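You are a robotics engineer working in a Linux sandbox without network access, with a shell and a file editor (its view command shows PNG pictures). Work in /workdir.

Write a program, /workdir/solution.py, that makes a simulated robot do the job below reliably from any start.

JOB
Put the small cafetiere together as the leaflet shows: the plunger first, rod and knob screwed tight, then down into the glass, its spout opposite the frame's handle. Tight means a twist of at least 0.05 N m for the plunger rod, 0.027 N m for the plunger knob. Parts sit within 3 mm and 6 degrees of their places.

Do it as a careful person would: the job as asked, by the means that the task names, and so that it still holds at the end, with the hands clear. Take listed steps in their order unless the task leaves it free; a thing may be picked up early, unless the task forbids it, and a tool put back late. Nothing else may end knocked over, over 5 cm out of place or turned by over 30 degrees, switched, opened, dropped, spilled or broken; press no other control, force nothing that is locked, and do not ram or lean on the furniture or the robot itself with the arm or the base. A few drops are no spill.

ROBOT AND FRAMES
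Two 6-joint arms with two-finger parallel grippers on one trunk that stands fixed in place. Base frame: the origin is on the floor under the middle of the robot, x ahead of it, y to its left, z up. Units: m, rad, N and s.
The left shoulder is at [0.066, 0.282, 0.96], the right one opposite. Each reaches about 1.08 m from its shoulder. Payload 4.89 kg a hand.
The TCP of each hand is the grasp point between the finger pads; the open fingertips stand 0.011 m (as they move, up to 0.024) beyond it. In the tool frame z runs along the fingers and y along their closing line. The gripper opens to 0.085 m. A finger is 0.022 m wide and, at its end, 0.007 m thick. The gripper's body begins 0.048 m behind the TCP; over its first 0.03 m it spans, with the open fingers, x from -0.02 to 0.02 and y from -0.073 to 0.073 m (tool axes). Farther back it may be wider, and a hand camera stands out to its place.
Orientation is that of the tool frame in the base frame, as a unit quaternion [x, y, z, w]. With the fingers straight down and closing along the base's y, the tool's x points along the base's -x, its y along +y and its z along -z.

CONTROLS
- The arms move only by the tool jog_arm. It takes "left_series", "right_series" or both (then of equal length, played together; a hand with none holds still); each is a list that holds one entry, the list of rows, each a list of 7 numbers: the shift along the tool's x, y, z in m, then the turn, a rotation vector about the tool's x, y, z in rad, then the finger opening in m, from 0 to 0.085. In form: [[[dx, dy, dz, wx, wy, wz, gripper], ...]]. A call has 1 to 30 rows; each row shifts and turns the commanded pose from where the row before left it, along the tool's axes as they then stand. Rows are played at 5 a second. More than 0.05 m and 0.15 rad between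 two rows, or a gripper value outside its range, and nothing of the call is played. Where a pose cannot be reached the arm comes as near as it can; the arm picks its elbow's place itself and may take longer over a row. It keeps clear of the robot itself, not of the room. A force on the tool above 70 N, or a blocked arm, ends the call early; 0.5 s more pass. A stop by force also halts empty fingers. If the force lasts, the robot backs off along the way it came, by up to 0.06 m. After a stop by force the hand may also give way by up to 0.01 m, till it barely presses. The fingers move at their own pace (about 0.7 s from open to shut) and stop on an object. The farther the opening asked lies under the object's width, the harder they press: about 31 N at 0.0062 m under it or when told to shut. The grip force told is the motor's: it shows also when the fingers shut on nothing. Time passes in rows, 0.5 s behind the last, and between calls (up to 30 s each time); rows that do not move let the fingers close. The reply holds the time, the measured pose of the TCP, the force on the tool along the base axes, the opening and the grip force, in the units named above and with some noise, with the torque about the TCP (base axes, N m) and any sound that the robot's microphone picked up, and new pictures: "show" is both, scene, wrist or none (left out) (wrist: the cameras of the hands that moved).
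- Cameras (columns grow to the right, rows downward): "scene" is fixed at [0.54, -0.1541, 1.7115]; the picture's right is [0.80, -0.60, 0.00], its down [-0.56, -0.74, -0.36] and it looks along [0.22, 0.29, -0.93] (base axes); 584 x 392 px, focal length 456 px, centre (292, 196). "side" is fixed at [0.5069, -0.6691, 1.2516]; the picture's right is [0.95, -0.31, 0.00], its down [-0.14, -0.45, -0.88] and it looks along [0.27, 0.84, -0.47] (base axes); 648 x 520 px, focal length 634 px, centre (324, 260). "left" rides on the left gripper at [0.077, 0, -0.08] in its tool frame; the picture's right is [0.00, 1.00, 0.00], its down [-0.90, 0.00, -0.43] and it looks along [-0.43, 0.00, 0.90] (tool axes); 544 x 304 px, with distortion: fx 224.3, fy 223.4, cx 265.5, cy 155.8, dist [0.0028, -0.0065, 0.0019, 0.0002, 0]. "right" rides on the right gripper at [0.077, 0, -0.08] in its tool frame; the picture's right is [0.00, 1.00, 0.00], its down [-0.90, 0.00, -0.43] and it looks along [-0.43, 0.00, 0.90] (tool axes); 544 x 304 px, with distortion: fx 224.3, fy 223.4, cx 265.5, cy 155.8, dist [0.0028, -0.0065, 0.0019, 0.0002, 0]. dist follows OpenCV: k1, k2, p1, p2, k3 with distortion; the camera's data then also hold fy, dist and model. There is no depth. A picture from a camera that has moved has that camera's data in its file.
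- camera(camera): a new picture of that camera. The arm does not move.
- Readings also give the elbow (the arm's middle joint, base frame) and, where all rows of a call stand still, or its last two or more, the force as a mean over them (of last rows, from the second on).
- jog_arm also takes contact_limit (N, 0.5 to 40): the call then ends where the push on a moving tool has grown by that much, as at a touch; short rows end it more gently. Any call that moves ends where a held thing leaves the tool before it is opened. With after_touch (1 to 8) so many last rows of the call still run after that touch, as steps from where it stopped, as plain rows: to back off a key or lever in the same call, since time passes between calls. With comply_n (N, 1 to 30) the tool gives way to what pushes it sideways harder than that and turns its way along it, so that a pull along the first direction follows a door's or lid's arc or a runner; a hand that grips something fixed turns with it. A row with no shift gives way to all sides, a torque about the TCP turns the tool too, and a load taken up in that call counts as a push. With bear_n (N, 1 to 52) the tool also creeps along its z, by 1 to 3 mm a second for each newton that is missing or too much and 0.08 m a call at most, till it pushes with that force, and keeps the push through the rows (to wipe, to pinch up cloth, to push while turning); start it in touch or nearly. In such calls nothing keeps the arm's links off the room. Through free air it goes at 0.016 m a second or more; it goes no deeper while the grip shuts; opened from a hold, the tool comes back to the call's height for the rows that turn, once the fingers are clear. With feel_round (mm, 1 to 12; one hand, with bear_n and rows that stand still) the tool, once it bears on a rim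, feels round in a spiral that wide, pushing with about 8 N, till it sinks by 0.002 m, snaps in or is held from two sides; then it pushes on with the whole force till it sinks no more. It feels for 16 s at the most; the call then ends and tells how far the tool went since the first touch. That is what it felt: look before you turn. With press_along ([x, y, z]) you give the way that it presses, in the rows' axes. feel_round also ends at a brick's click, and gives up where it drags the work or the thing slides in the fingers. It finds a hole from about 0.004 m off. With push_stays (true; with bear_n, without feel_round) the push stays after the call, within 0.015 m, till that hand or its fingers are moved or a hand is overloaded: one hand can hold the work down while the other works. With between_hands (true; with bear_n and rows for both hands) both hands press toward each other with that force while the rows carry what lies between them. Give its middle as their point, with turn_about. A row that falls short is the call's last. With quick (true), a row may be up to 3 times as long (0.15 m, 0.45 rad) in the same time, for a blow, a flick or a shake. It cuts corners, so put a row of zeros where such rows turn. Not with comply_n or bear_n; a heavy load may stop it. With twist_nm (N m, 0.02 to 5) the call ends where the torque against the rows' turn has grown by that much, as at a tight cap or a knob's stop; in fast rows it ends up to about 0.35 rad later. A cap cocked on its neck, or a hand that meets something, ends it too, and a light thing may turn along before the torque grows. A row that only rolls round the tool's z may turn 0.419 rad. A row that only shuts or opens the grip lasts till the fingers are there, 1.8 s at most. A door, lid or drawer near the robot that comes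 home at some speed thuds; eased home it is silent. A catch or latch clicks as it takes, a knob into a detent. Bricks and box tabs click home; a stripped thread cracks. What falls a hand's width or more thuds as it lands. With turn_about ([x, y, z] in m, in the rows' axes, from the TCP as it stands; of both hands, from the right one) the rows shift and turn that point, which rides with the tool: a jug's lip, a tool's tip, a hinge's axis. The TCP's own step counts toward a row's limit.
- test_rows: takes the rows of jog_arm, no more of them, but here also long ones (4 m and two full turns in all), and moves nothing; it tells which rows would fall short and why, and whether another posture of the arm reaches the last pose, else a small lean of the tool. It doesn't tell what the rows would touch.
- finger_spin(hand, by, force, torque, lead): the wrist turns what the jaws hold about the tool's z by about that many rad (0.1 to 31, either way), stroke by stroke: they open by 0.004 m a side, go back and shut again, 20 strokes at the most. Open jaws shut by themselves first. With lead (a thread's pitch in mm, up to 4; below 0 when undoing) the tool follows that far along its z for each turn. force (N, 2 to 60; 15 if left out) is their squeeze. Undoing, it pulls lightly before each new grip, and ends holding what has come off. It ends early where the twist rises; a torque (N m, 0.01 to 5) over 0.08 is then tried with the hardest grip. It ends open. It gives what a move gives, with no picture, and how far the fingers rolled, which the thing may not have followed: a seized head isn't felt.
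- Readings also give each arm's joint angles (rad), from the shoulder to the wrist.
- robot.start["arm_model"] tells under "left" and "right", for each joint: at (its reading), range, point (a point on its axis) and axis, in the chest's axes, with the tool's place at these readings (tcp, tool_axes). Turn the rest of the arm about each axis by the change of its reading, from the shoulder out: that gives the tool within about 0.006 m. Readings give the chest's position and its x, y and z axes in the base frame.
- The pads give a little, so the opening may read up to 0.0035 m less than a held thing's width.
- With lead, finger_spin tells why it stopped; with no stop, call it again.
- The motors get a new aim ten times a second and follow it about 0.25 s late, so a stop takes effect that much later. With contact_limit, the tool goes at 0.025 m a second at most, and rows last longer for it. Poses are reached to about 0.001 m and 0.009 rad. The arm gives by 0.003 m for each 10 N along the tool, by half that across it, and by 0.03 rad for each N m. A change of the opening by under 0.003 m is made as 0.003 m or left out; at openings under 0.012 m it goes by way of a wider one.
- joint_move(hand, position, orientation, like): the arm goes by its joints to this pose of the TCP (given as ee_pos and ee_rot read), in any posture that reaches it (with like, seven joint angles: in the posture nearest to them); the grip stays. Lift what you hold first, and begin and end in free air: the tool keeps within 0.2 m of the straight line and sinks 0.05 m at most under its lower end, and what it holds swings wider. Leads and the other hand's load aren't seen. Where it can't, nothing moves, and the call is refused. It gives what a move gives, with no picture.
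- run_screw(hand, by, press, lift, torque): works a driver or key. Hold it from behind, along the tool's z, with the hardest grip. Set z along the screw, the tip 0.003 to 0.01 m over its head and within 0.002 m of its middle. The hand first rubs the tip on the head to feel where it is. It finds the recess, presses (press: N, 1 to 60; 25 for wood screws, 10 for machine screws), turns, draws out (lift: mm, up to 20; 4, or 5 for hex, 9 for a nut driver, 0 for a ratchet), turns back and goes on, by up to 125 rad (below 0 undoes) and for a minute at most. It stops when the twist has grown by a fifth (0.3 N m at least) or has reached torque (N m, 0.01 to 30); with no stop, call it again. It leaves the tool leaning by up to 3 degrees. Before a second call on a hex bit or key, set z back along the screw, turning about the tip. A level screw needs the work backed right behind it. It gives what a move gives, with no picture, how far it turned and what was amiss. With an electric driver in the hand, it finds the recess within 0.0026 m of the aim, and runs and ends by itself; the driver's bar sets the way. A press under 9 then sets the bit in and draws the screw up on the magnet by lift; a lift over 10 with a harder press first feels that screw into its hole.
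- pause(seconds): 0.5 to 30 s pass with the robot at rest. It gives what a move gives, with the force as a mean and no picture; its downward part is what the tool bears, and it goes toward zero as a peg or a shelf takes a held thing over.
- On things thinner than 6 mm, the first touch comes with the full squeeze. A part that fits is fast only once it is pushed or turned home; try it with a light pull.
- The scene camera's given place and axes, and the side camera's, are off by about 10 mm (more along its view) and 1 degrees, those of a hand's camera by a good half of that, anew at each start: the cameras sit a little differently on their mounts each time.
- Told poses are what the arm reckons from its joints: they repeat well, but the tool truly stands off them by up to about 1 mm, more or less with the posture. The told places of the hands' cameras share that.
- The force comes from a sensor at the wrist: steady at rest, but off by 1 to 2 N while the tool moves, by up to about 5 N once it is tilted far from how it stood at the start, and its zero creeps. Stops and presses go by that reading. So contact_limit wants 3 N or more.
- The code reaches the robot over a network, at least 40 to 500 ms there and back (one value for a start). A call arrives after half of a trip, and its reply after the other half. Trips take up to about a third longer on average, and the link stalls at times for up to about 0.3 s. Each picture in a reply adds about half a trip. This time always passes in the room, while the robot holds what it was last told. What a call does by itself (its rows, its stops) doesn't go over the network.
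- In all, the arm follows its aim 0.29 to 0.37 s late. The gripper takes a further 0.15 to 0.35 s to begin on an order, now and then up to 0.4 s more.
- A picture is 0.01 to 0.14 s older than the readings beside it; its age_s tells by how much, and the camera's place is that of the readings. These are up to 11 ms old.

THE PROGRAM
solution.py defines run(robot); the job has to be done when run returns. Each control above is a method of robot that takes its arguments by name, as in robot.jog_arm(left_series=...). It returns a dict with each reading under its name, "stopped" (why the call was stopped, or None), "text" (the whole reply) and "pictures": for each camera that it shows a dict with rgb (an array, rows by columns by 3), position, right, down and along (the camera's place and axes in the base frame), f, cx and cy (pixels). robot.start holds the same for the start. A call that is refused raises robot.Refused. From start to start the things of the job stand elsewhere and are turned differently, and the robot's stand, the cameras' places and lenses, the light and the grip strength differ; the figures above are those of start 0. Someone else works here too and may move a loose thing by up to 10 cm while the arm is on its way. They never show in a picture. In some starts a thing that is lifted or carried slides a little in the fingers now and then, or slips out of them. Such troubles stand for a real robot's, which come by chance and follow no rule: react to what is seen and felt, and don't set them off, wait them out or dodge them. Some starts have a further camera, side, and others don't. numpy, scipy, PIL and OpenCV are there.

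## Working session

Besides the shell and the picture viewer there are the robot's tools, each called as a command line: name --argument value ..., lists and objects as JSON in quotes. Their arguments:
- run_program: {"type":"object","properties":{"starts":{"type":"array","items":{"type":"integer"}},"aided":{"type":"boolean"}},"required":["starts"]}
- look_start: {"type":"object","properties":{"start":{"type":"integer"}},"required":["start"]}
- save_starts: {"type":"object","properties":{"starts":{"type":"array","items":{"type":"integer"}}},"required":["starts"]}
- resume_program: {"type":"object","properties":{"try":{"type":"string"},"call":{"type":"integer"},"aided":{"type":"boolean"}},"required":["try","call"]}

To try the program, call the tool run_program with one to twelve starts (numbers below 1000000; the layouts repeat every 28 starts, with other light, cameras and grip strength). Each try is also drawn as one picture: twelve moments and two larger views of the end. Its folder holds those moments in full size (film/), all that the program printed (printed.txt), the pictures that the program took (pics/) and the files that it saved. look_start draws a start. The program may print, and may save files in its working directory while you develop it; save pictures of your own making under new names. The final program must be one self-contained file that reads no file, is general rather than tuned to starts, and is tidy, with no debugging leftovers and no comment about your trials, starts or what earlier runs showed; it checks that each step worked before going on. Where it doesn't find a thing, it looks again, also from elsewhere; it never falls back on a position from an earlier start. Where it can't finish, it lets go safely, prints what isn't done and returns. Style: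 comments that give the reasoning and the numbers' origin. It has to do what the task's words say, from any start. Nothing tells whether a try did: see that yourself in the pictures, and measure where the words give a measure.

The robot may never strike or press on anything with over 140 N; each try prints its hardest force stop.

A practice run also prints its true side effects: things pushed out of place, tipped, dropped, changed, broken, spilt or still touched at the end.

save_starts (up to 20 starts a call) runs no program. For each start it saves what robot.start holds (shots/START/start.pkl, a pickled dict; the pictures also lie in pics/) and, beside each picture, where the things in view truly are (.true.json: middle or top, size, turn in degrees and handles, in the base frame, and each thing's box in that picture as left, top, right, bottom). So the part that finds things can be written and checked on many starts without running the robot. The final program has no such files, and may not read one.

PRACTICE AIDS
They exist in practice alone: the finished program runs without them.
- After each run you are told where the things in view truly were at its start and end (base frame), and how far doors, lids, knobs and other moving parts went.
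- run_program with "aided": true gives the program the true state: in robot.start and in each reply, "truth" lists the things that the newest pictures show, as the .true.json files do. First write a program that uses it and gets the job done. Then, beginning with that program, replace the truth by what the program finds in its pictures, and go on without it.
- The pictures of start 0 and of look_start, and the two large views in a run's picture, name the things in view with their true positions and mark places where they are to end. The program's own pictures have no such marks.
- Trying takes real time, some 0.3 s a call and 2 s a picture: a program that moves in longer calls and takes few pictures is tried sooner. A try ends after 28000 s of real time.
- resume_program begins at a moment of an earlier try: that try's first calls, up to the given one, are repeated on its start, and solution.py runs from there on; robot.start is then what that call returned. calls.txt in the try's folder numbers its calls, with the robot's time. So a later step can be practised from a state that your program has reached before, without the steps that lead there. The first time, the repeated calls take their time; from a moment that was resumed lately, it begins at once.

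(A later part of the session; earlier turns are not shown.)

```bash
cd /workdir && cat src/b_vision.py src/d_arm.py
```

```text
# ---------------------------------------------------------------- pictures

class View:
    """One picture of an arm's camera. mount is that camera's error (shift and turn along
    its own axes); all its views share the array, so a calibration corrects them all."""

    def __init__(self, picture, arm):
        self.mount, self.tcp, self.tool, self.opening = arm.mount, arm.pose.tcp, arm.pose.tool, arm.opening
        self.told_eye, self.told_axes = arm.pose.world(arm.eye), self.tool @ arm.eye_axes
        self.focal = np.array([picture["f"], picture["fy"]])
        self.centre = np.array([picture["cx"], picture["cy"]])
        self.dist = picture["dist"]
        self.rgb = cv2.GaussianBlur(picture["rgb"].astype(np.float32), (0, 0), 0.6)
        self.gx, self.gy = (cv2.Scharr(self.rgb, cv2.CV_32F, *d, scale=1 / 32) for d in ((1, 0), (0, 1)))
        self.slope = np.sqrt((self.gx ** 2 + self.gy ** 2).mean(axis=2))
        self.noise = max(float(np.median(self.slope)), 0.4)   # most of a picture is plain bench
        self.bench = None                                     # its colour; see tint
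        self.aim()

    def aim(self):
        """Place the camera by the present calibration and mask the fingers."""
        self.eye = self.told_eye + self.told_axes @ self.mount[:3]
        self.axes = self.told_axes @ turn(self.mount[3:])
        self.free = np.zeros(self.slope.shape, np.float32)
        self.free[3:-3, 3:-3] = 1
        for block in gripper_blocks(self.opening)[:6]:
            self.hide(self.tcp + block.reshape(-1, 3) @ self.tool.T)

    def hide(self, points):
        hull = cv2.convexHull(np.round(self.project(points)).clip(-4000, 4000).astype(np.int32))
        cv2.fillConvexPoly(self.free, hull, 0)
        cv2.polylines(self.free, [hull], True, 0, 6)

    def without(self, points):
        """This view, less what lies behind these points."""
        view = copy.copy(self)
        view.free = self.free.copy()
        view.hide(points)
        return view

    def project(self, points):
        p = (points - self.eye) @ self.axes
        depth = np.maximum(p[..., 2], 1e-3)
        x, y = (p[..., 0] / depth).clip(-3, 3), (p[..., 1] / depth).clip(-3, 3)
        k1, k2, p1, p2, k3 = self.dist
        r2 = np.minimum(x * x + y * y, 2.5)              # the lens model holds only within the picture
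        radial = 1 + r2 * (k1 + r2 * (k2 + r2 * k3))
        bent = np.stack([x * radial + 2 * p1 * x * y + p2 * (r2 + 2 * x * x),
                         y * radial + 2 * p2 * x * y + p1 * (r2 + 2 * y * y)], -1)
        return bent * self.focal + self.centre

    @staticmethod
    def sample(image, pixels):
        """Values of an image at pixels (any array of them), zero outside."""
        grid = (pixels[None] if pixels.ndim == 2 else pixels).astype(np.float32)
        values = cv2.remap(image, grid[..., 0], grid[..., 1], cv2.INTER_LINEAR)
        return values[0] if pixels.ndim == 2 else values

    def colours(self, points):
        """Colours at points in the room, NaN where the picture does not show them."""
        pixels = self.project(points)
        return np.where(self.sample(self.free, pixels)[..., None] > 0.99, self.sample(self.rgb, pixels), np.nan)

    def outline(self, thing):
        """The thing's edge points that this picture shows: room points, pixels and
        edge normals, and the share of the whole outline that they make up."""
        axes = tipped(thing.axis)
        eye = (self.eye - thing.foot) @ axes
        pixel = np.linalg.norm(eye - UP * thing.shape.height / 2) / self.focal[0]
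        points, tangents = thing.shape.outline(eye, max(2.5 * pixel, 0.002))
        pieces = [(thing.foot + points @ axes.T, tangents @ axes.T)]
        if thing.handled:
            pieces.append(thing.handle(self.eye))
        points, pixels, normals = self.trace(*map(np.vstack, zip(*pieces)))
        hidden_under = BOARD if thing.name == ROD and np.isclose(thing.foot[2], HOLE) else 0
        shown = (self.sample(self.free, pixels) > 0.99) & (points[:, 2] >= hidden_under)
        return points[shown], pixels[shown], normals[shown], shown.mean()

    def share(self, thing, shift):
        """The share of the thing's outline that would show if the hand stood elsewhere by this shift."""
        return self.outline(thing.moved(thing.foot - shift))[3]

    def trace(self, points, tangents):
        pixels = self.project(points)
        return points, pixels, unit(self.project(points + 2e-4 * tangents) - pixels + 1e-9)[:, ::-1] * (1, -1)

    def pads(self):
        points, tangents = pad_edges(self.opening)
        return self.trace(self.tcp + points @ self.tool.T, tangents @ self.tool.T)

    def edge_strength(self, pixels, normals):
        """0 to 1: is there an edge with this normal? A faint edge counts like a bright
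        one, or the glass and the grey metal would lose against every highlight."""
        gx, gy = self.sample(self.gx, pixels), self.sample(self.gy, pixels)
        nx, ny = normals[..., :1], normals[..., 1:]
        across = np.sqrt(((gx * nx + gy * ny) ** 2).mean(axis=-1))
        along = np.sqrt(((gy * nx - gx * ny) ** 2).mean(axis=-1))
        clear = np.maximum(across - 1.5 * along - self.noise, 0)
        return clear / (clear + 1.5 * self.noise), across

    def edges(self, outline, reach, strongest=False):
        """Match an outline to the nearest (or strongest) edges within reach pixels. Gives the room
        points, how their pixels move across the edge with them, the distances and their weights."""
        points, pixels, normals = outline[:3]
        if len(points) < 8:
            return np.zeros((0, 3)), np.zeros((0, 3)), np.zeros(0), np.zeros(0)
        steps = np.arange(-reach - 1, reach + 1.1, 0.5)
        strength, slope = self.edge_strength(pixels[:, None] + steps[:, None] * normals[:, None], normals[:, None])
        left, middle, right = slope[:, :-2], slope[:, 1:-1], slope[:, 2:]
        merit = ((middle > left) & (middle >= right)) * strength[:, 1:-1]
        favour = middle if strongest else np.exp(-(steps[1:-1] / reach) ** 2)
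        best = np.arange(len(points)), (merit * favour).argmax(axis=1)
        bend = np.minimum(left[best] - 2 * middle[best] + right[best], -1e-6)
        offsets = steps[1:-1][best[1]] + (0.25 * (left[best] - right[best]) / bend).clip(-0.5, 0.5)
        rates = np.stack([((self.project(points + d) - pixels) * normals).sum(axis=1) / 1e-4
                          for d in 1e-4 * np.eye(3)], axis=1)
        return points, rates, offsets, merit[best]


def twist_rates(points, rates, pivot):
    """How edge pixels move with a shift and with a turn about the pivot."""
    return np.hstack([rates, np.cross(points - pivot, rates)])


def trust(offsets, weights, reach):
    """Least-squares weights that let stray edges fade out; a good edge lies within about 0.4 pixel."""
    return weights / (1 + (offsets / (0.2 * reach + 0.1)) ** 2) ** 2 / 0.4 ** 2


def fit(thing, views, freedom=None, reaches=(4, 3, 2, 1.5, 1.5)):
    """Slide a thing's outline onto the edges of the views. Each row of freedom is a way in which it may be
    off, and about how far: a shift and a turn about its foot. Without it, it stays on what it rests on."""
    if freedom is None:
        leans = thing.lean > 0.001
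        freedom = np.diag([0.01, 0.01, 0.002, 0.08, 0.08, 0.1])[[True, True, leans, leans, leans, thing.handled]]
    thing, off = thing.moved(thing.foot), np.zeros(len(freedom))
    for reach in reaches:
        points, rates, offsets, weights = map(np.concatenate, zip(*(v.edges(v.outline(thing), reach) for v in views)))
        if len(points) < 8:
            return thing
        rates = twist_rates(points, rates, thing.foot) @ freedom.T
        weighted = rates.T * trust(offsets, weights, reach)
        step = np.linalg.solve(weighted @ rates + np.eye(len(off)), weighted @ offsets - off)
        off += step
        thing = thing.twisted(step @ freedom)
    thing.support = float(np.mean(weights * np.exp(-((offsets - rates @ step) / 0.9) ** 2)))
    return thing


def locate(thing, views, spread):
    """Fit the thing within spread of its place, at its height. Ringed parts match their own outline in more
    than one way, so the three likeliest places are all tried; of like fits the nearest is taken."""
    pixel = min(np.linalg.norm(v.eye - thing.foot) / v.focal[0] for v in views)
    count = min(int(spread / (1.3 * pixel)) + 1, 25)
    x, y = np.mgrid[-count:count + 1, -count:count + 1] * spread / count
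    shifts, score = np.stack([x, y, 0 * x], -1), np.zeros(x.shape)
    for view in views:
        points, _, normals, _ = view.outline(thing)
        if len(points):
            points, normals = (a[::1 + len(points) // 120] for a in (points, normals))
            pixels = view.project(points + shifts.reshape(-1, 1, 3))
            score += view.edge_strength(pixels, normals[None])[0].sum(axis=1).reshape(x.shape)
    score *= np.hypot(x, y) <= spread
    peaks = (score == ndimage.maximum_filter(score, 3)) & (score > 0.7 * score.max())
    starts = [0 * UP, *shifts[peaks][np.argsort(-score[peaks])[:3]]]
    fits = [fit(thing.moved(thing.foot + shift), views) for shift in starts]
    best = max(fits, key=lambda t: t.support - 10 * apart(t.foot, thing.foot))
    for _ in range(3 * (best.lean > 0.001 and best.support > 0.15)):       # sliding alone is slow to find a tilt
        twists = 0.08 * np.r_[[np.zeros(6)], np.eye(6)[3:5], -np.eye(6)[3:5]]
        best = max((fit(best.twisted(twist), views) for twist in twists), key=lambda t: t.support)
    return best


def calibrate(views):
    """Correct one camera's mount by the finger pads, whose place in the hand is known. That makes it
    exact where it counts, at the fingers: a few tenths of a mm there, 1 to 2 mm across the bench."""
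    mount, line = views[0].mount, np.arange(-0.015, 0.0151, 0.001)
    shifts = np.stack(np.meshgrid(line, line, line[::2], indexing="ij"), -1).reshape(len(line), -1, 3)
    score = np.zeros(shifts.shape[:2])
    for view in views:
        points, _, normals = (a[::2] for a in view.pads())
        for i, layer in enumerate(shifts):     # a coarse search first, layer by layer to spare memory
            pixels = view.project(points - (layer @ view.told_axes.T)[:, None])
            score[i] += view.edge_strength(pixels, normals[None])[0].mean(axis=1)
    mount[:3] += shifts.reshape(-1, 3)[score.argmax()]
    prior = np.diag(1 / np.r_[[0.005] * 3, [0.008] * 3] ** 2)      # the robot's data: about 6 mm, 0.6 degrees
    for reach in (5, 5, 4, 3, 3, 2.5, 2, 2, 2):
        normal, pull = prior.copy(), -prior @ mount
        for view in views:
            view.aim()
            points, rates, offsets, weights = view.edges(view.pads(), reach, strongest=True)
            twist = twist_rates(points, rates, view.eye)
            rates = -np.hstack([twist[:, :3] @ view.told_axes, twist[:, 3:] @ view.told_axes])
            weighted = rates.T * trust(offsets, weights, 1.5 * reach)
            normal, pull = normal + weighted @ rates, pull + weighted @ offsets
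        mount += np.linalg.solve(normal, pull)
    for view in views:
        view.aim()


# ---------------------------------------------------------------- the arms

DOWN = np.diag([-1.0, 1.0, -1.0])      # fingers straight down, the camera on the robot's side
ROLL = 2.9                             # the wrist rolls 3.05 either way; this much is used
STRETCH = 0.803                        # upper arm and forearm span 0.817; this keeps the elbow bent


class Pose:
    """Where a hand's TCP is and how its tool axes lie."""

    def __init__(self, tcp, tool):
        self.tcp, self.tool = np.array(tcp, float), tool

    def shifted(self, shift):
        return Pose(self.tcp + shift, self.tool)

    def swung(self, pivot, angle):
        """Turned about the vertical through the pivot; clockwise from above is negative."""
        swing = turn(UP * angle)
        return Pose(pivot + swing @ (self.tcp - pivot), swing @ self.tool)

    def world(self, points):
        return self.tcp + points @ self.tool.T


def tool_axes(heading, pitch=0.0, bank=0.0):
    """Fingers down, then pitched forward, away from the camera's side, then turned to the heading."""
    return turn(UP * heading) @ turn([bank, -pitch, 0]) @ DOWN


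@functools.lru_cache(maxsize=None)
def gripper_points(opening):
    """Points on the hand's surface, close enough together that the rod cannot slip between them."""
    points = []
    for block in gripper_blocks(opening):
        for axis in range(3):
            spacing = 0.008 if block[..., 2].min() > -0.02 else 0.013
            count = 2 + int(np.linalg.norm(np.diff(block[tuple(slice(None, None, n - 1) for n in block.shape[:3])],
                                                   axis=axis), axis=-1).max() / spacing)
            block = np.linspace(*np.moveaxis(block, axis, 0), count, axis=axis)
        outer = np.ones(block.shape[:3], bool)
        outer[1:-1, 1:-1, 1:-1] = False
        points.append(block[outer])
    return np.vstack(points)


class Hold:
    """How a part sits in a hand: its foot and its axis in the tool frame, and how far it could slide down
    there. Once it is gripped, also the opening on it, the opening that frees it, and the hand's pose then."""

    def __init__(self, thing, foot, axis, slack):
        self.thing, self.foot, self.axis, self.slack = thing, foot, unit(axis), slack
        self.width = self.wide = self.origin = None

    def pose(self, foot, heading, axis=UP):
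        """The hand's pose that has the part at this place."""
        tool = tipped(axis) @ turn(UP * heading) @ tipped(DOWN @ self.axis).T @ DOWN
        return Pose(foot - tool @ self.foot, tool)

    def part(self, pose):
        return self.thing.moved(pose.world(self.foot), pose.tool @ self.axis)

    def skin(self):
        """The part's surface in the tool frame, both as it was gripped and slid down."""
        points = self.foot + self.thing.shape.skin() @ (DOWN @ tipped(DOWN @ self.axis)).T
        return np.vstack([points, points - self.slack * self.axis])


class Arm:
    """One arm: its reach, the pose it was last told, and its readings."""

    def __init__(self, robot, name):
        self.robot, self.name, self.side = robot, name, 1 if name == "left" else -1
        self.base = np.add(robot.start["chest position"], robot.start["arm_model"][name]["point"][0])
        # At rest the hand is off the bench; the left one keeps farther in, as a wall stands on that side.
        self.rest = Pose([0.43, 0.33 if self.side > 0 else -0.46, 1.08], DOWN)
        self.read(robot.start)
        self.told, self.gap, self.hold = self.pose, min(self.opening, 0.085), None
        picture = robot.start["pictures"][name]
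        self.eye = (picture["position"] - self.pose.tcp) @ self.pose.tool
        self.eye_axes = self.pose.tool.T @ np.array([picture[k] for k in ("right", "down", "along")]).T
        self.mount = np.zeros(6)

    def read(self, reply):
        key = self.name + "_"
        self.pose = Pose(reply[key + "ee_pos"], Rotation.from_quat(reply[key + "ee_rot"]).as_matrix())
        self.force, self.opening = np.array(reply[key + "contact_force"]), reply[key + "opening"]
        self.squeeze = reply[key + "grasp_force"]

    def view(self, reply=None):
        """A picture of this hand's camera; a still row brings the readings that go with it."""
        reply = reply or self.robot.jog_arm(**{self.name + "_series": [self.rows([self.gap])]}, show="wrist")
        self.read(reply)
        self.picture = reply["pictures"][self.name]
        return self.preview()

    def preview(self):
        """The last picture as if taken now: it tells what a picture would hide."""
        view = View(self.picture, self)
        if self.hold:
            view.hide(self.pose.world(self.hold.skin()))
        return view

    def posture(self, pose):
        """Inverse kinematics with the link lengths of arm_model. Gives whether the pose is within
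        reach, the arm's bearing, the wrist's roll and the middles of wrist and forearm."""
        wrist = pose.tcp - 0.242 * pose.tool[:, 2]
        span = max(apart(wrist, self.base), 0.2)
        bearing = np.arctan2(*(wrist - self.base)[1::-1]) + self.side * np.arcsin(0.1333 / span)
        across = np.array([-np.sin(bearing), np.cos(bearing), 0])
        hinge = np.cross(pose.tool[:, 2], across)
        bend, hinge = np.linalg.norm(hinge), unit(hinge)      # bend 0: the wrist is singular
        roll = np.arctan2(np.cross(-hinge, pose.tool[:, 0]) @ pose.tool[:, 2], -hinge @ pose.tool[:, 0])
        inner = wrist - 0.1 * hinge
        end = inner + self.side * 0.1333 * across
        reached = 0.3 < np.linalg.norm(end - self.base) < STRETCH and abs(roll) < ROLL + 0.03 and bend > 0.55
        forearm = end + 0.1 * unit(self.base - end)
        links = [wrist + 0.08 * pose.tool[:, 2], wrist, inner, (inner + end) / 2, end, forearm]
        return reached, bearing, roll, np.array(links)

    def reaches(self, *poses):
        return all(self.posture(pose)[0] for pose in poses)

    def upright(self, tcp, roll):
        """The pose with the fingers straight down and the wrist at this roll."""
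        return Pose(tcp, tool_axes(self.posture(Pose(tcp, DOWN))[1] - roll))

    def height(self, pose):
        """The height of the held part's foot at this pose."""
        return self.hold.part(pose).foot[2]

    def line(self, start, end, speed=0.045, pivot=np.zeros(3)):
        """The poses of the rows from start to end. Heading and lean change evenly, so a held part stays
        upright, and the heading goes the way round that the wrist's roll allows. The pivot, a point
        of the tool frame, moves straight."""
        ends = []
        for pose in (start, end):
            lean = tipped(-pose.tool[:, 2])
            heading = rotvec(lean.T @ pose.tool @ DOWN)[2]
            bank, pitch, _ = turn(-UP * heading) @ rotvec(lean) * (1, -1, 1)
            _, bearing, roll, _ = self.posture(pose)
            ends.append(np.array([*pose.world(pivot), bearing - roll + wrap(heading - bearing + roll), pitch, bank]))
        change = ends[1] - ends[0]
        angle = np.hypot(change[3] * (1 + 0.1 * np.abs(ends[0][4:]).sum()), np.abs(change[4:]).sum())
        count = 1 + int(max(np.linalg.norm(change[:3]) / speed, angle / 0.135))   # rows end at 0.05 m, 0.15 rad
        poses = [Pose(p[:3], tool_axes(*p[3:])) for p in np.linspace(*ends, count + 1)[1:]]
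        return [pose.shifted(-pose.tool @ pivot) for pose in poses]

    @staticmethod
    def rolls(start, angle):
        """This pose of an upright hand, and the rows that roll it from there; such a row may turn 0.419."""
        return [start.swung(start.tcp, a) for a in np.linspace(0, angle, 2 + int(abs(angle) / 0.41))]

    def rows(self, steps):
        """Rows for a list of poses and finger openings. Each row starts where the rounded
        rows before it really lead, so the rounding never adds up."""
        rows = []
        for step in steps:
            shift = spin = np.zeros(3)
            if isinstance(step, Pose):
                shift = np.round((step.tcp - self.told.tcp) @ self.told.tool, 4)
                spin = np.round(rotvec(self.told.tool.T @ step.tool), 3)
                if abs(spin[2]) > 0.15:                    # a long row may only roll
                    shift, spin = np.zeros(3), spin * UP
                self.told = Pose(self.told.world(shift), self.told.tool @ turn(spin))
            else:
                self.gap = step
            rows.append([float(v) for v in (*shift, *spin, self.gap)])
        return rows

    def play(self, steps, **options):
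        """Go through the steps. Returns why the robot stopped early, or None."""
        for first in range(0, len(steps), 30):
            reply = self.robot.jog_arm(**{self.name + "_series": [self.rows(steps[first:first + 30])]}, **options)
            self.read(reply)
            if reply["stopped"]:
                self.told = self.pose          # after a stop the robot holds the pose it got to
                return reply["stopped"]
        return None

    def go(self, *goals, **way):
        """Move through free air and come to rest; a goal is a pose or a finger opening.
        A still row at each goal keeps the lagging arm from cutting the corner."""
        steps, last = [], self.told
        for goal in goals:
            steps += self.line(last, goal, **way) + [goal] if isinstance(goal, Pose) else [goal]
            last = goal if isinstance(goal, Pose) else last
        stopped = self.play(steps)
        # The robot's own aim is never told, so rows are reckoned on from where the hand has come to rest.
        self.told = self.pose
        if not stopped and np.linalg.norm(self.pose.tcp - last.tcp) > 0.012:       # gently make up for a short move
            stopped = self.play(self.line(self.told, last) + [last], contact_limit=8)
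            self.told = self.pose
        if stopped or np.linalg.norm(self.pose.tcp - last.tcp) > 0.012:
            raise Trouble(f"the {self.name} hand did not get where it was sent ({stopped})")

    def settle(self, goal):
        """Go there, and take out the error that the readings then show, also at the far end of a held part."""
        self.go(goal, speed=0.02)
        tip = self.hold.foot if self.hold else np.zeros(3)
        if np.linalg.norm(goal.world(tip) - self.pose.world(tip)) > 0.0003:
            self.go(goal)

    def lower(self, depth, speed=0.0015, limit=3.5):
        """Go down by this much, or until something is touched; tells whether. The stop takes 0.3 s,
        and the arm gives 1 mm for about 2 N, so each mm of a row adds about 3 N to the limit."""
        return self.play(self.line(self.told, self.told.shifted(-UP * depth), speed), contact_limit=limit) is not None

    def press(self, force, zero):
        """Bear down with this force; zero is the sensor's reading in free air. Arm and pads
        give 1 mm for 2 to 4 N, so steps of 1 mm for each 3.5 N missing do not overshoot."""
        for _ in range(5):
            missing = force - (self.force[2] - zero)
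            if missing < 0.8:
                break
            self.play([self.told.shifted(-UP * min(missing / 3500, 0.003)), self.gap, self.gap])

    def ease(self):
        """The pose that takes the push off again."""
        return Pose(level(self.told.tcp, self.pose.tcp[2]), self.told.tool)

    def swing(self, pivot, angle, step, **options):
        """Turn clockwise about the vertical through the pivot; tells whether the twist stopped it."""
        count = int(np.ceil(angle / step))
        spin = np.round(-angle / count * UP @ self.told.tool, 3)
        reply = self.robot.jog_arm(**{self.name + "_series": [[[0.0, 0.0, 0.0, *map(float, spin), self.gap]] * count]},
                                   turn_about=[float(v) for v in (pivot - self.told.tcp) @ self.told.tool], **options)
        self.read(reply)
        swing = turn(self.told.tool @ spin * count)
        swung = Pose(pivot + swing @ (self.told.tcp - pivot), swing @ self.told.tool)
        self.told = self.pose if reply["stopped"] else swung
        return bool(reply["stopped"])
```

```bash
cd /workdir && cat src/c_scene.py
```

```text
# ---------------------------------------------------------------- the bench

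CELL = 0.0025
GRID = np.stack(np.meshgrid(np.arange(0.45, 1.2, CELL), np.arange(-0.6, 0.85, CELL), [0.0], indexing="ij"), -1)[:, :, 0]
AHEAD = (GRID[..., 0] > 0.62) & (GRID[..., 0] < 1.0) & (np.abs(GRID[..., 1] - 0.1) < 0.45)   # surely bench


def on_grid(image, points):
    """Values of a map of the bench under points in the room."""
    cells = np.round((points[..., :2] - GRID[0, 0, :2]) / CELL).astype(int).clip(0, np.array(image.shape) - 1)
    return image[cells[..., 0], cells[..., 1]]


def distance_from(point):
    """For each cell the distance to the point, as seen from above."""
    return np.hypot(GRID[..., 0] - point[0], GRID[..., 1] - point[1])


def distance_to(mask):
    """For each cell the distance to the mask; inside it the depth, as a negative number."""
    return CELL * (ndimage.distance_transform_edt(~mask) - ndimage.distance_transform_edt(mask))


def largest(mask):
    labels, count = ndimage.label(mask)
    return labels == 1 + np.argmax(np.bincount(labels.ravel(), minlength=count + 2)[1:])


def in_box(places, angle):
    """0 to 1: do these places (x + iy) lie on a board of the rack's size, 0.24 by 0.15, that is turned by the angle?"""
    along = places * np.exp(-1j * angle)
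    inside = np.minimum(0.12 - np.abs(along.real), 0.075 - np.abs(along.imag))
    return np.clip(0.5 + inside / CELL, 0, 1).astype(np.float32)


def tint(view, points):
    """Brightness, warmth (red over blue) and green at these points, as logarithms relative to the
    bench in the same picture: that takes out each camera's exposure and colour cast."""
    basis = np.array([[1 / 3, 1, -0.5], [1 / 3, 0, 1], [1 / 3, -1, -0.5]])
    if view.bench is None:
        bench = view.colours((GRID + UP * TABLE)[AHEAD][::23])
        bench = bench if np.isfinite(bench).any() else view.rgb.reshape(-1, 3)
        view.bench = np.nanmedian(np.log(bench + 8) @ basis, axis=0)
    return np.log(view.colours(points) + 8) @ basis - view.bench


class Survey:
    """Several views of the bench, laid onto level planes: what lies at a plane's height
    falls on the same spot in all of them, and everything else is smeared out."""

    def __init__(self, views):
        self.views = views
        self.field = functools.lru_cache(maxsize=None)(self.edge_field)

    def edge_field(self, z):
        """Per cell a complex number: the edge's strength, and twice the angle of its normal."""
        total = seen = 0
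        for view in self.views:
            pixels = view.project(GRID + UP * z)
            gx, gy, slope, free = (view.sample(a, pixels) for a in (view.gx, view.gy, view.slope, view.free))
            rate = (np.gradient(pixels, axis=0) + 1j * np.gradient(pixels, axis=1)).astype(np.complex64)
            angle = ((gx * rate[..., :1] + gy * rate[..., 1:]) ** 2).sum(axis=-1)
            clear = np.maximum(slope - 1.5 * view.noise, 0)
            total = total + free * clear / (clear + 1.5 * view.noise) * angle / (np.abs(angle) + 1e-9)
            seen = seen + free
        return total / np.maximum(seen, 2)

    def posts(self):
        """Per cell: how well a thin upright line shows there, between 0.04 and 0.135 over the bench."""
        total = seen = 0
        for view in self.views:
            low, high = (view.project(GRID + UP * (TABLE + z)) for z in (0.04, 0.135))
            normals = unit(high - low + 1e-9)[..., ::-1] * (1, -1)
            for pixels in np.linspace(low, high, 7):
                free = view.sample(view.free, pixels)
                total, seen = total + free * view.edge_strength(pixels, normals)[0], seen + free
        return cv2.GaussianBlur(total / np.maximum(seen, 14), (0, 0), 1)

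    def match(self, thing):
        """Per cell: how well the outline of a thing at the origin, as seen from above, shows if it is moved there."""
        if thing.name == ROD:              # from above it is little more than a dot
            return self.posts
        axes = tipped(thing.axis)
        points, tangents = (a @ axes.T for a in thing.shape.outline(UP @ axes, CELL))
        points = thing.foot + points
        cells, layers = np.round(points[:, :2] / CELL).astype(int), np.round(points[:, 2] / 0.005)
        normals, reach, score = -np.exp(2j * np.arctan2(tangents[:, 1], tangents[:, 0])), np.abs(cells).max(), 0
        for layer in np.unique(layers):
            kernel = np.zeros((2 * reach + 1,) * 2, np.complex64)
            np.add.at(kernel, tuple(cells[layers == layer].T + reach), normals[layers == layer])
            score += sum(cv2.filter2D(part(self.field(0.005 * layer)), -1, part(kernel)) for part in (np.real, np.imag))
        return cv2.GaussianBlur(score, (0, 0), 0.6) / len(points)

    def front_edge(self):
        """Where the bench begins: the x of the longest straight edge that runs across in front."""
        rows, columns = np.arange(10, 140)[:, None], np.arange(100, 400)       # x to 0.8, y from -0.35 to 0.4
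        edges = self.field(TABLE).real
        score = [edges[rows + np.round(slant * (columns - 250)).astype(int), columns].mean(axis=1)
                 for slant in np.linspace(-0.06, 0.06, 25)]
        return GRID[rows[np.max(score, axis=0).argmax(), 0], 0, 0]


def surface(thing, views):
    """How the thing's top looks: brightness, warmth and green (see tint), and how strongly the colour changes
    four and six times round the axis, as the spokes of cross plate and spiral plate make it do."""
    shape, a = thing.shape, np.linspace(0, 2 * np.pi, 48, endpoint=False)
    r = shape.radius * np.linspace(0.4, 0.75, 4)[:, None]
    upper = shape.profile[len(shape.profile) - 1 - shape.profile[::-1, 0].argmax():][::-1]
    points = thing.world(np.stack([r * np.cos(a), r * np.sin(a), np.interp(r, *upper.T) + 0 * a], -1))
    looks, power = [], 0
    for view in views:
        colours = tint(view, points)
        if np.isfinite(colours).all():
            looks.append(np.median(colours, axis=(0, 1)))
            # Squared, the waves of real spokes add up over the views, light or dark; those of highlights do not.
            waves = np.fft.rfft(colours.mean(axis=0), axis=0) ** 2
            power = power + waves.sum(axis=1) / (np.abs(waves[2:]).sum() + 1e-9)
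    if not looks:
        return None
    return *np.median(looks, axis=0), *(np.abs(power[[n, 2 * n]]).sum() / np.abs(power[2:]).sum() for n in (4, 6))


def mark(thing, views):
    """The bearing of the frame's black handle, or of the glass's red scale, which runs down
    from its spout; and how much darker or redder than the rest of the circle it is."""
    if thing.name == FRAME:
        line, channel, most = [(50, 82), (58, 82), (66, 81), (74, 74), (76, 62), (75, 50), (74, 38)], 0, 1.0
    else:
        line, channel, most = [(34.3, z) for z in range(44, 110, 6)], 2, 0.15
    (r, z), a = np.array(line).T[..., None] / 1000, np.radians(np.arange(360))
    points = thing.world(np.stack([r * np.cos(a), r * np.sin(a), z + 0 * a], -1))
    total = count = 1e-9
    for view in views:
        signs = -tint(view, points)[..., channel]
        # A view counts by how far apart it shows neighbouring bearings, across the mark.
        pixels = view.project(points)
        along, round_it = unit(np.gradient(pixels, axis=0) + 1e-9), np.roll(pixels, 1, axis=1) - pixels
        weights = np.abs(along[..., 0] * round_it[..., 1] - along[..., 1] * round_it[..., 0]) * np.isfinite(signs)
        if weights.any():
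            total = total + (weights * np.nan_to_num(signs - np.nanmedian(signs)).clip(-most, most)).sum(axis=0)
            count = count + weights.sum(axis=0)
    round_it = total / (count + 0.2 * np.mean(count)) + np.zeros(360)
    round_it = ndimage.gaussian_filter1d(round_it - np.median(round_it), 2, mode="wrap")
    peak, near = round_it.argmax(), np.arange(-15, 16)
    weights = np.maximum(round_it[(peak + near) % 360] - 0.55 * round_it[peak], 1e-9)
    return np.radians(peak + near @ weights / weights.sum()), round_it[peak] / most


def with_handle(frame, views):
    """Fit the frame with its handle, both where that was thought to be and where it looks darkest."""
    bearings = [mark(frame, views)[0], *([frame.bearing] if frame.handled else [])]
    fits = [locate(frame.facing(b + d), views, 0.003) for b in bearings for d in (-0.06, 0, 0.06)]
    return max(fits, key=lambda t: t.support)


def under_lid(glass, view):
    """The view, less what the lid and the knob on this glass hide."""
    skin = glass.shape.skin()
    return view.without(glass.world(skin[skin[:, 2] >= LID])) if glass.shape is FILLED else view


def in_front(view, thing, bearing):
    """Is the camera close in front of this side of the thing? From farther round than
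    35 degrees, the glass's scale merges with its silhouette and seems to lie elsewhere."""
    ahead, beside = (turn(-UP * bearing) @ (view.eye - thing.foot))[:2]
    return 0.07 < ahead < 0.16 and abs(beside) < 0.7 * ahead


def spout_bearing(glass, view):
    """The spout's bearing, if the view has it in front. A shift of 0.6 mm would pass for
    a degree, so the glass is fitted in this very view, which cancels the camera's error."""
    glass = fit(glass, [view])
    bearing, clear = mark(glass, [under_lid(glass, view)])
    return bearing if clear > 0.3 and in_front(view, glass, bearing) else None


def handle_bearing(frame, glass, view):
    """The bearing of the handle round the glass that stands in the frame, if the view shows it clearly."""
    glass = fit(glass, [view])
    frame, views = frame.moved(level(glass.foot, TABLE)), [under_lid(glass, view)]
    freedom = np.diag([0.0005, 0.0005, 0, 0, 0, 0.1])          # the glass has little play in there
    fits = [fit(frame.facing(frame.bearing + d), views, freedom) for d in (-0.06, 0, 0.06)]
    frame = max(fits, key=lambda t: t.support)
    darkest, clear = mark(frame, views)
    return frame.bearing if clear > 0.45 and abs(wrap(darkest - frame.bearing)) < 0.15 else None


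def likeness(thing, views):
    """0 to 1: does what lies there look like this part? Outlines alone cannot tell the
    discs apart, nor the two lids. Each limit lies midway between the looks it parts."""
    if thing.shape is not SHAPES[thing.name]:
        margin = 9.0                       # what has been put together is told by its outline
    elif thing.name == FRAME:
        margin = (mark(thing, views)[1] - 0.4) / 0.04
    elif thing.name == GLASS:              # its scale may show only edge-on, but it also tinges the bench green by 0.03
        floor = surface(Thing(FINE, thing.foot), views)
        margin = (mark(thing, views)[1] + (8 * floor[2] if floor else 0) - 0.2) / 0.04
    elif (look := surface(thing, views)) is None:
        margin = -1.0
    else:
        bright, warm, green, four, six = look
        # Steel in a shadow is as dark as the black parts, but warmer, so the two are added.
        light, gold = (bright + warm + 0.18) / 0.06, (green - 0.12) / 0.03
        cross, steel = (four - 0.28) / 0.04, max(light, (six - 0.32) / 0.04)
        # On the bare bench the rod would hardly stand, and there the sides of glass and frame look like it.
        margin = {CROSS: min(cross, -gold), FINE: gold, COARSE: -steel - (cross > 0), SPIRAL: min(steel, -gold, -cross),
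                  ROD: 9 if thing.foot[2] > TABLE else 1, STRAINER: -light, DOME: min(light, -gold),
                  KNOB: -light - 3.5}[thing.name]
        if thing.name == KNOB:
            margin = min(margin, (0.3 - locate(Thing(KNOB, thing.foot, shape=BURR), views, 0.012).support) / 0.03)
    return float(1 / (1 + np.exp(-np.clip(margin, -9, 9))))


class Bench:
    """What stands where: the job's parts, the rack, the side wall, and whatever else is not bare bench."""

    def __init__(self):
        self.things, self.pegs = {}, []
        self.front = self.wall = self.bare = self.rack = self.strange = None
        self.hole = None                   # where the rod stood, once it has been taken from there

    def chart(self, survey):
        """Map the bare bench, its edges and the wooden rack."""
        plain, wood, seen = (np.zeros(GRID.shape[:2]) for _ in range(3))
        for view in survey.views:
            bright, warm, _ = np.moveaxis(tint(view, GRID + UP * TABLE), -1, 0)
            slope = view.sample(cv2.blur(view.slope, (3, 3)), view.project(GRID + UP * TABLE))
            plain += (np.abs(warm) < 0.14) & (bright > -0.7) & (bright < 0.35) & (slope < 3 * view.noise + 1)
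            bright, warm, _ = np.moveaxis(tint(view, GRID + UP * BOARD), -1, 0)
            wood += (warm > 0.22) & (bright > -0.2)            # it has about 0.5, half of that where overexposed
            seen += np.isfinite(warm)
        self.front = survey.front_edge()
        on_bench = GRID[..., 0] > self.front
        # A shadow or a tall thing covers a spot in some views only, so two plain sightings prove it bare.
        self.bare = largest(ndimage.binary_opening((plain >= np.clip(seen / 2, 1, 2)) & on_bench, iterations=2))
        self.wall = np.percentile([GRID[0, row.nonzero()[0][-1], 1] for row in self.bare if row.any()], 75)
        # The rack is the rectangle of its size that holds the most wood.
        wood = np.float32(wood / np.maximum(seen, 1) * (on_bench & ndimage.binary_dilation(AHEAD, iterations=30)))
        line, boxes = CELL * np.arange(-58, 59), []
        for angle in np.radians(np.arange(0, 180, 1.5)):
            held = cv2.filter2D(wood, -1, in_box(line[:, None] + 1j * line, angle), borderType=cv2.BORDER_CONSTANT)
            boxes.append((held.max(), GRID.reshape(-1, 3)[held.argmax()], angle))
        _, middle, angle = max(boxes, key=lambda box: box[0])
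        self.rack = distance_to(in_box((GRID - middle)[..., :2] @ (1, 1j), angle) > 0.5)

    def usual_lies(self, name, shape, lift):
        """How a part stands on the bench and on the rack, each with the cells where it may."""
        heights = np.where(self.rack < 0, PEGS if name in DISCS else BOARD, TABLE)
        if name == ROD:
            heights[self.rack < 0 if self.hole is None else distance_from(self.hole) < 0.006] = HOLE
        return [(Thing(name, UP * (z + lift), shape=shape), heights == z) for z in np.unique(heights)]

    def odd_lies(self, name, tilt):
        """The same for a part that has fallen or leans; from one bearing to the next its outline moves by 8 mm."""
        shape = SHAPES[name]
        size = max(shape.radius, shape.height / 2) * (tilt > 0)
        grounds = [(TABLE, self.rack > -size), (BOARD, self.rack < size), (PEGS, self.rack < 0)][:2 + (name in DISCS)]
        for bearing in np.linspace(0, 2 * np.pi, 1 + int(2 * np.pi * np.sin(tilt) * size / 0.008), endpoint=False):
            axis = turn(UP * bearing) @ (np.sin(tilt), 0, np.cos(tilt))
            thing = Thing(name, -axis * shape.height / 2, axis)
            for ground, cells in grounds:
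                yield thing.moved(thing.foot + UP * (ground - thing.bottom)), cells

    @staticmethod
    def likeliest(lies, survey, allowed, count):
        """Fit a part at so many of the places where one of these lies shows best."""
        things, score, which = [], np.zeros(allowed.shape), np.zeros(allowed.shape, int)
        for thing, cells in lies:
            own = survey.match(thing) * (cells & allowed)
            score, which = np.maximum(score, own), np.where(own > score, len(things), which)
            things.append(thing)
        peaks = np.argwhere((score == ndimage.maximum_filter(score, 13)) & (score > 0.02))
        for cell in sorted(map(tuple, peaks), key=lambda cell: -score[cell])[:count]:
            thing = things[which[cell]]
            yield locate(thing.moved(thing.foot + GRID[cell]), survey.views, 0.006)

    def find(self, name, shape, survey, others, area, lift, carried):
        """The part as it lies within this area of the map, lift over the bench, or None.
        Odd lies are tried if it was being carried, or does not show clearly in its usual one."""
        # Parts lie on the rack or amid bare bench, which rules out the leaflets' drawings of them.
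        allowed = (self.rack < 0) | ((distance_to(self.bare) < 0.05) & (GRID[..., 0] > self.front))
        if shape is SHAPES[GLASS]:             # the bench shows through it
            allowed = (distance_to(self.bare) < 0.015) & (self.rack > 0)
        allowed &= area
        for other in others:                   # a fallen disc may lie half over another
            allowed &= distance_from(other.foot) > max(other.shape.radius, shape.radius) / (2 if carried else 1)
        # The parts get a merit of 0.23 and more, bare bench of up to 0.14.
        fits = [(0.18, None), *((t.support * likeness(t, survey.views), t)
                              for t in self.likeliest(self.usual_lies(name, shape, lift), survey, allowed, 8))]
        if shape is SHAPES[name] and (carried or max(merit for merit, _ in fits) < 0.4):
            for tilt in TILTS.get(name, ()):
                # A fallen part has other lights and shadows; its freedom alone gains a fit about 0.03.
                fits += [(t.support * likeness(t, survey.views) ** (0.3 if carried else 1) - 0.03, t)
                         for t in self.likeliest(self.odd_lies(name, tilt), survey, allowed, 3)
                         if tilt == 0 or t.lean > 0.07]
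        outside = distance_to(allowed)         # a fit may have slid off onto another part
        fits = [(merit, t) for merit, t in fits if not t or on_grid(outside, t.foot) < 0.005]
        return max(fits, key=lambda pair: pair[0])[1]

    def columns(self, ignore=()):
        return [c for name, thing in self.things.items() if name not in ignore for c in thing.columns()] + self.pegs

    def mark_strange(self):
        """All that covers the bench and is no part of the job is strange, and is kept clear of."""
        known = self.rack < 0.02
        for x, y, radius, top in self.columns():
            known |= distance_from((x, y)) < radius + 0.025 + 0.3 * (top - TABLE)
        strange = ~self.bare & ~known & (GRID[..., 0] > self.front + 0.03)
        self.strange = distance_to(ndimage.binary_opening(strange, iterations=3))

    def clearance(self, points, ignore=()):
        """How far the nearest obstacle is from each point. Heights are known better
        than places, so the room above a thing counts double, that above the rack fivefold."""
        z = points[:, 2]
        strange = on_grid(self.strange, points)
        # A strange thing is taken to be 0.05 high at its edge and to rise twice as fast as it
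        # widens, up to 0.28: that covers the mill's parts and the leaning leaflets.
        room = np.maximum(strange, (z - TABLE - np.minimum(0.05 - 2 * np.minimum(strange, 0), 0.28)) / 2)
        room = np.minimum(room, self.wall - points[:, 1])
        room = np.minimum(room, np.maximum(on_grid(self.rack, points), 5 * (z - BOARD)))
        room = np.minimum(room, np.where(z < TABLE, z - TABLE, np.inf))
        for x, y, radius, top in self.columns(ignore):
            room = np.minimum(room, np.maximum(np.hypot(points[:, 0] - x, points[:, 1] - y) - radius, 2 * (z - top)))
        return room
```

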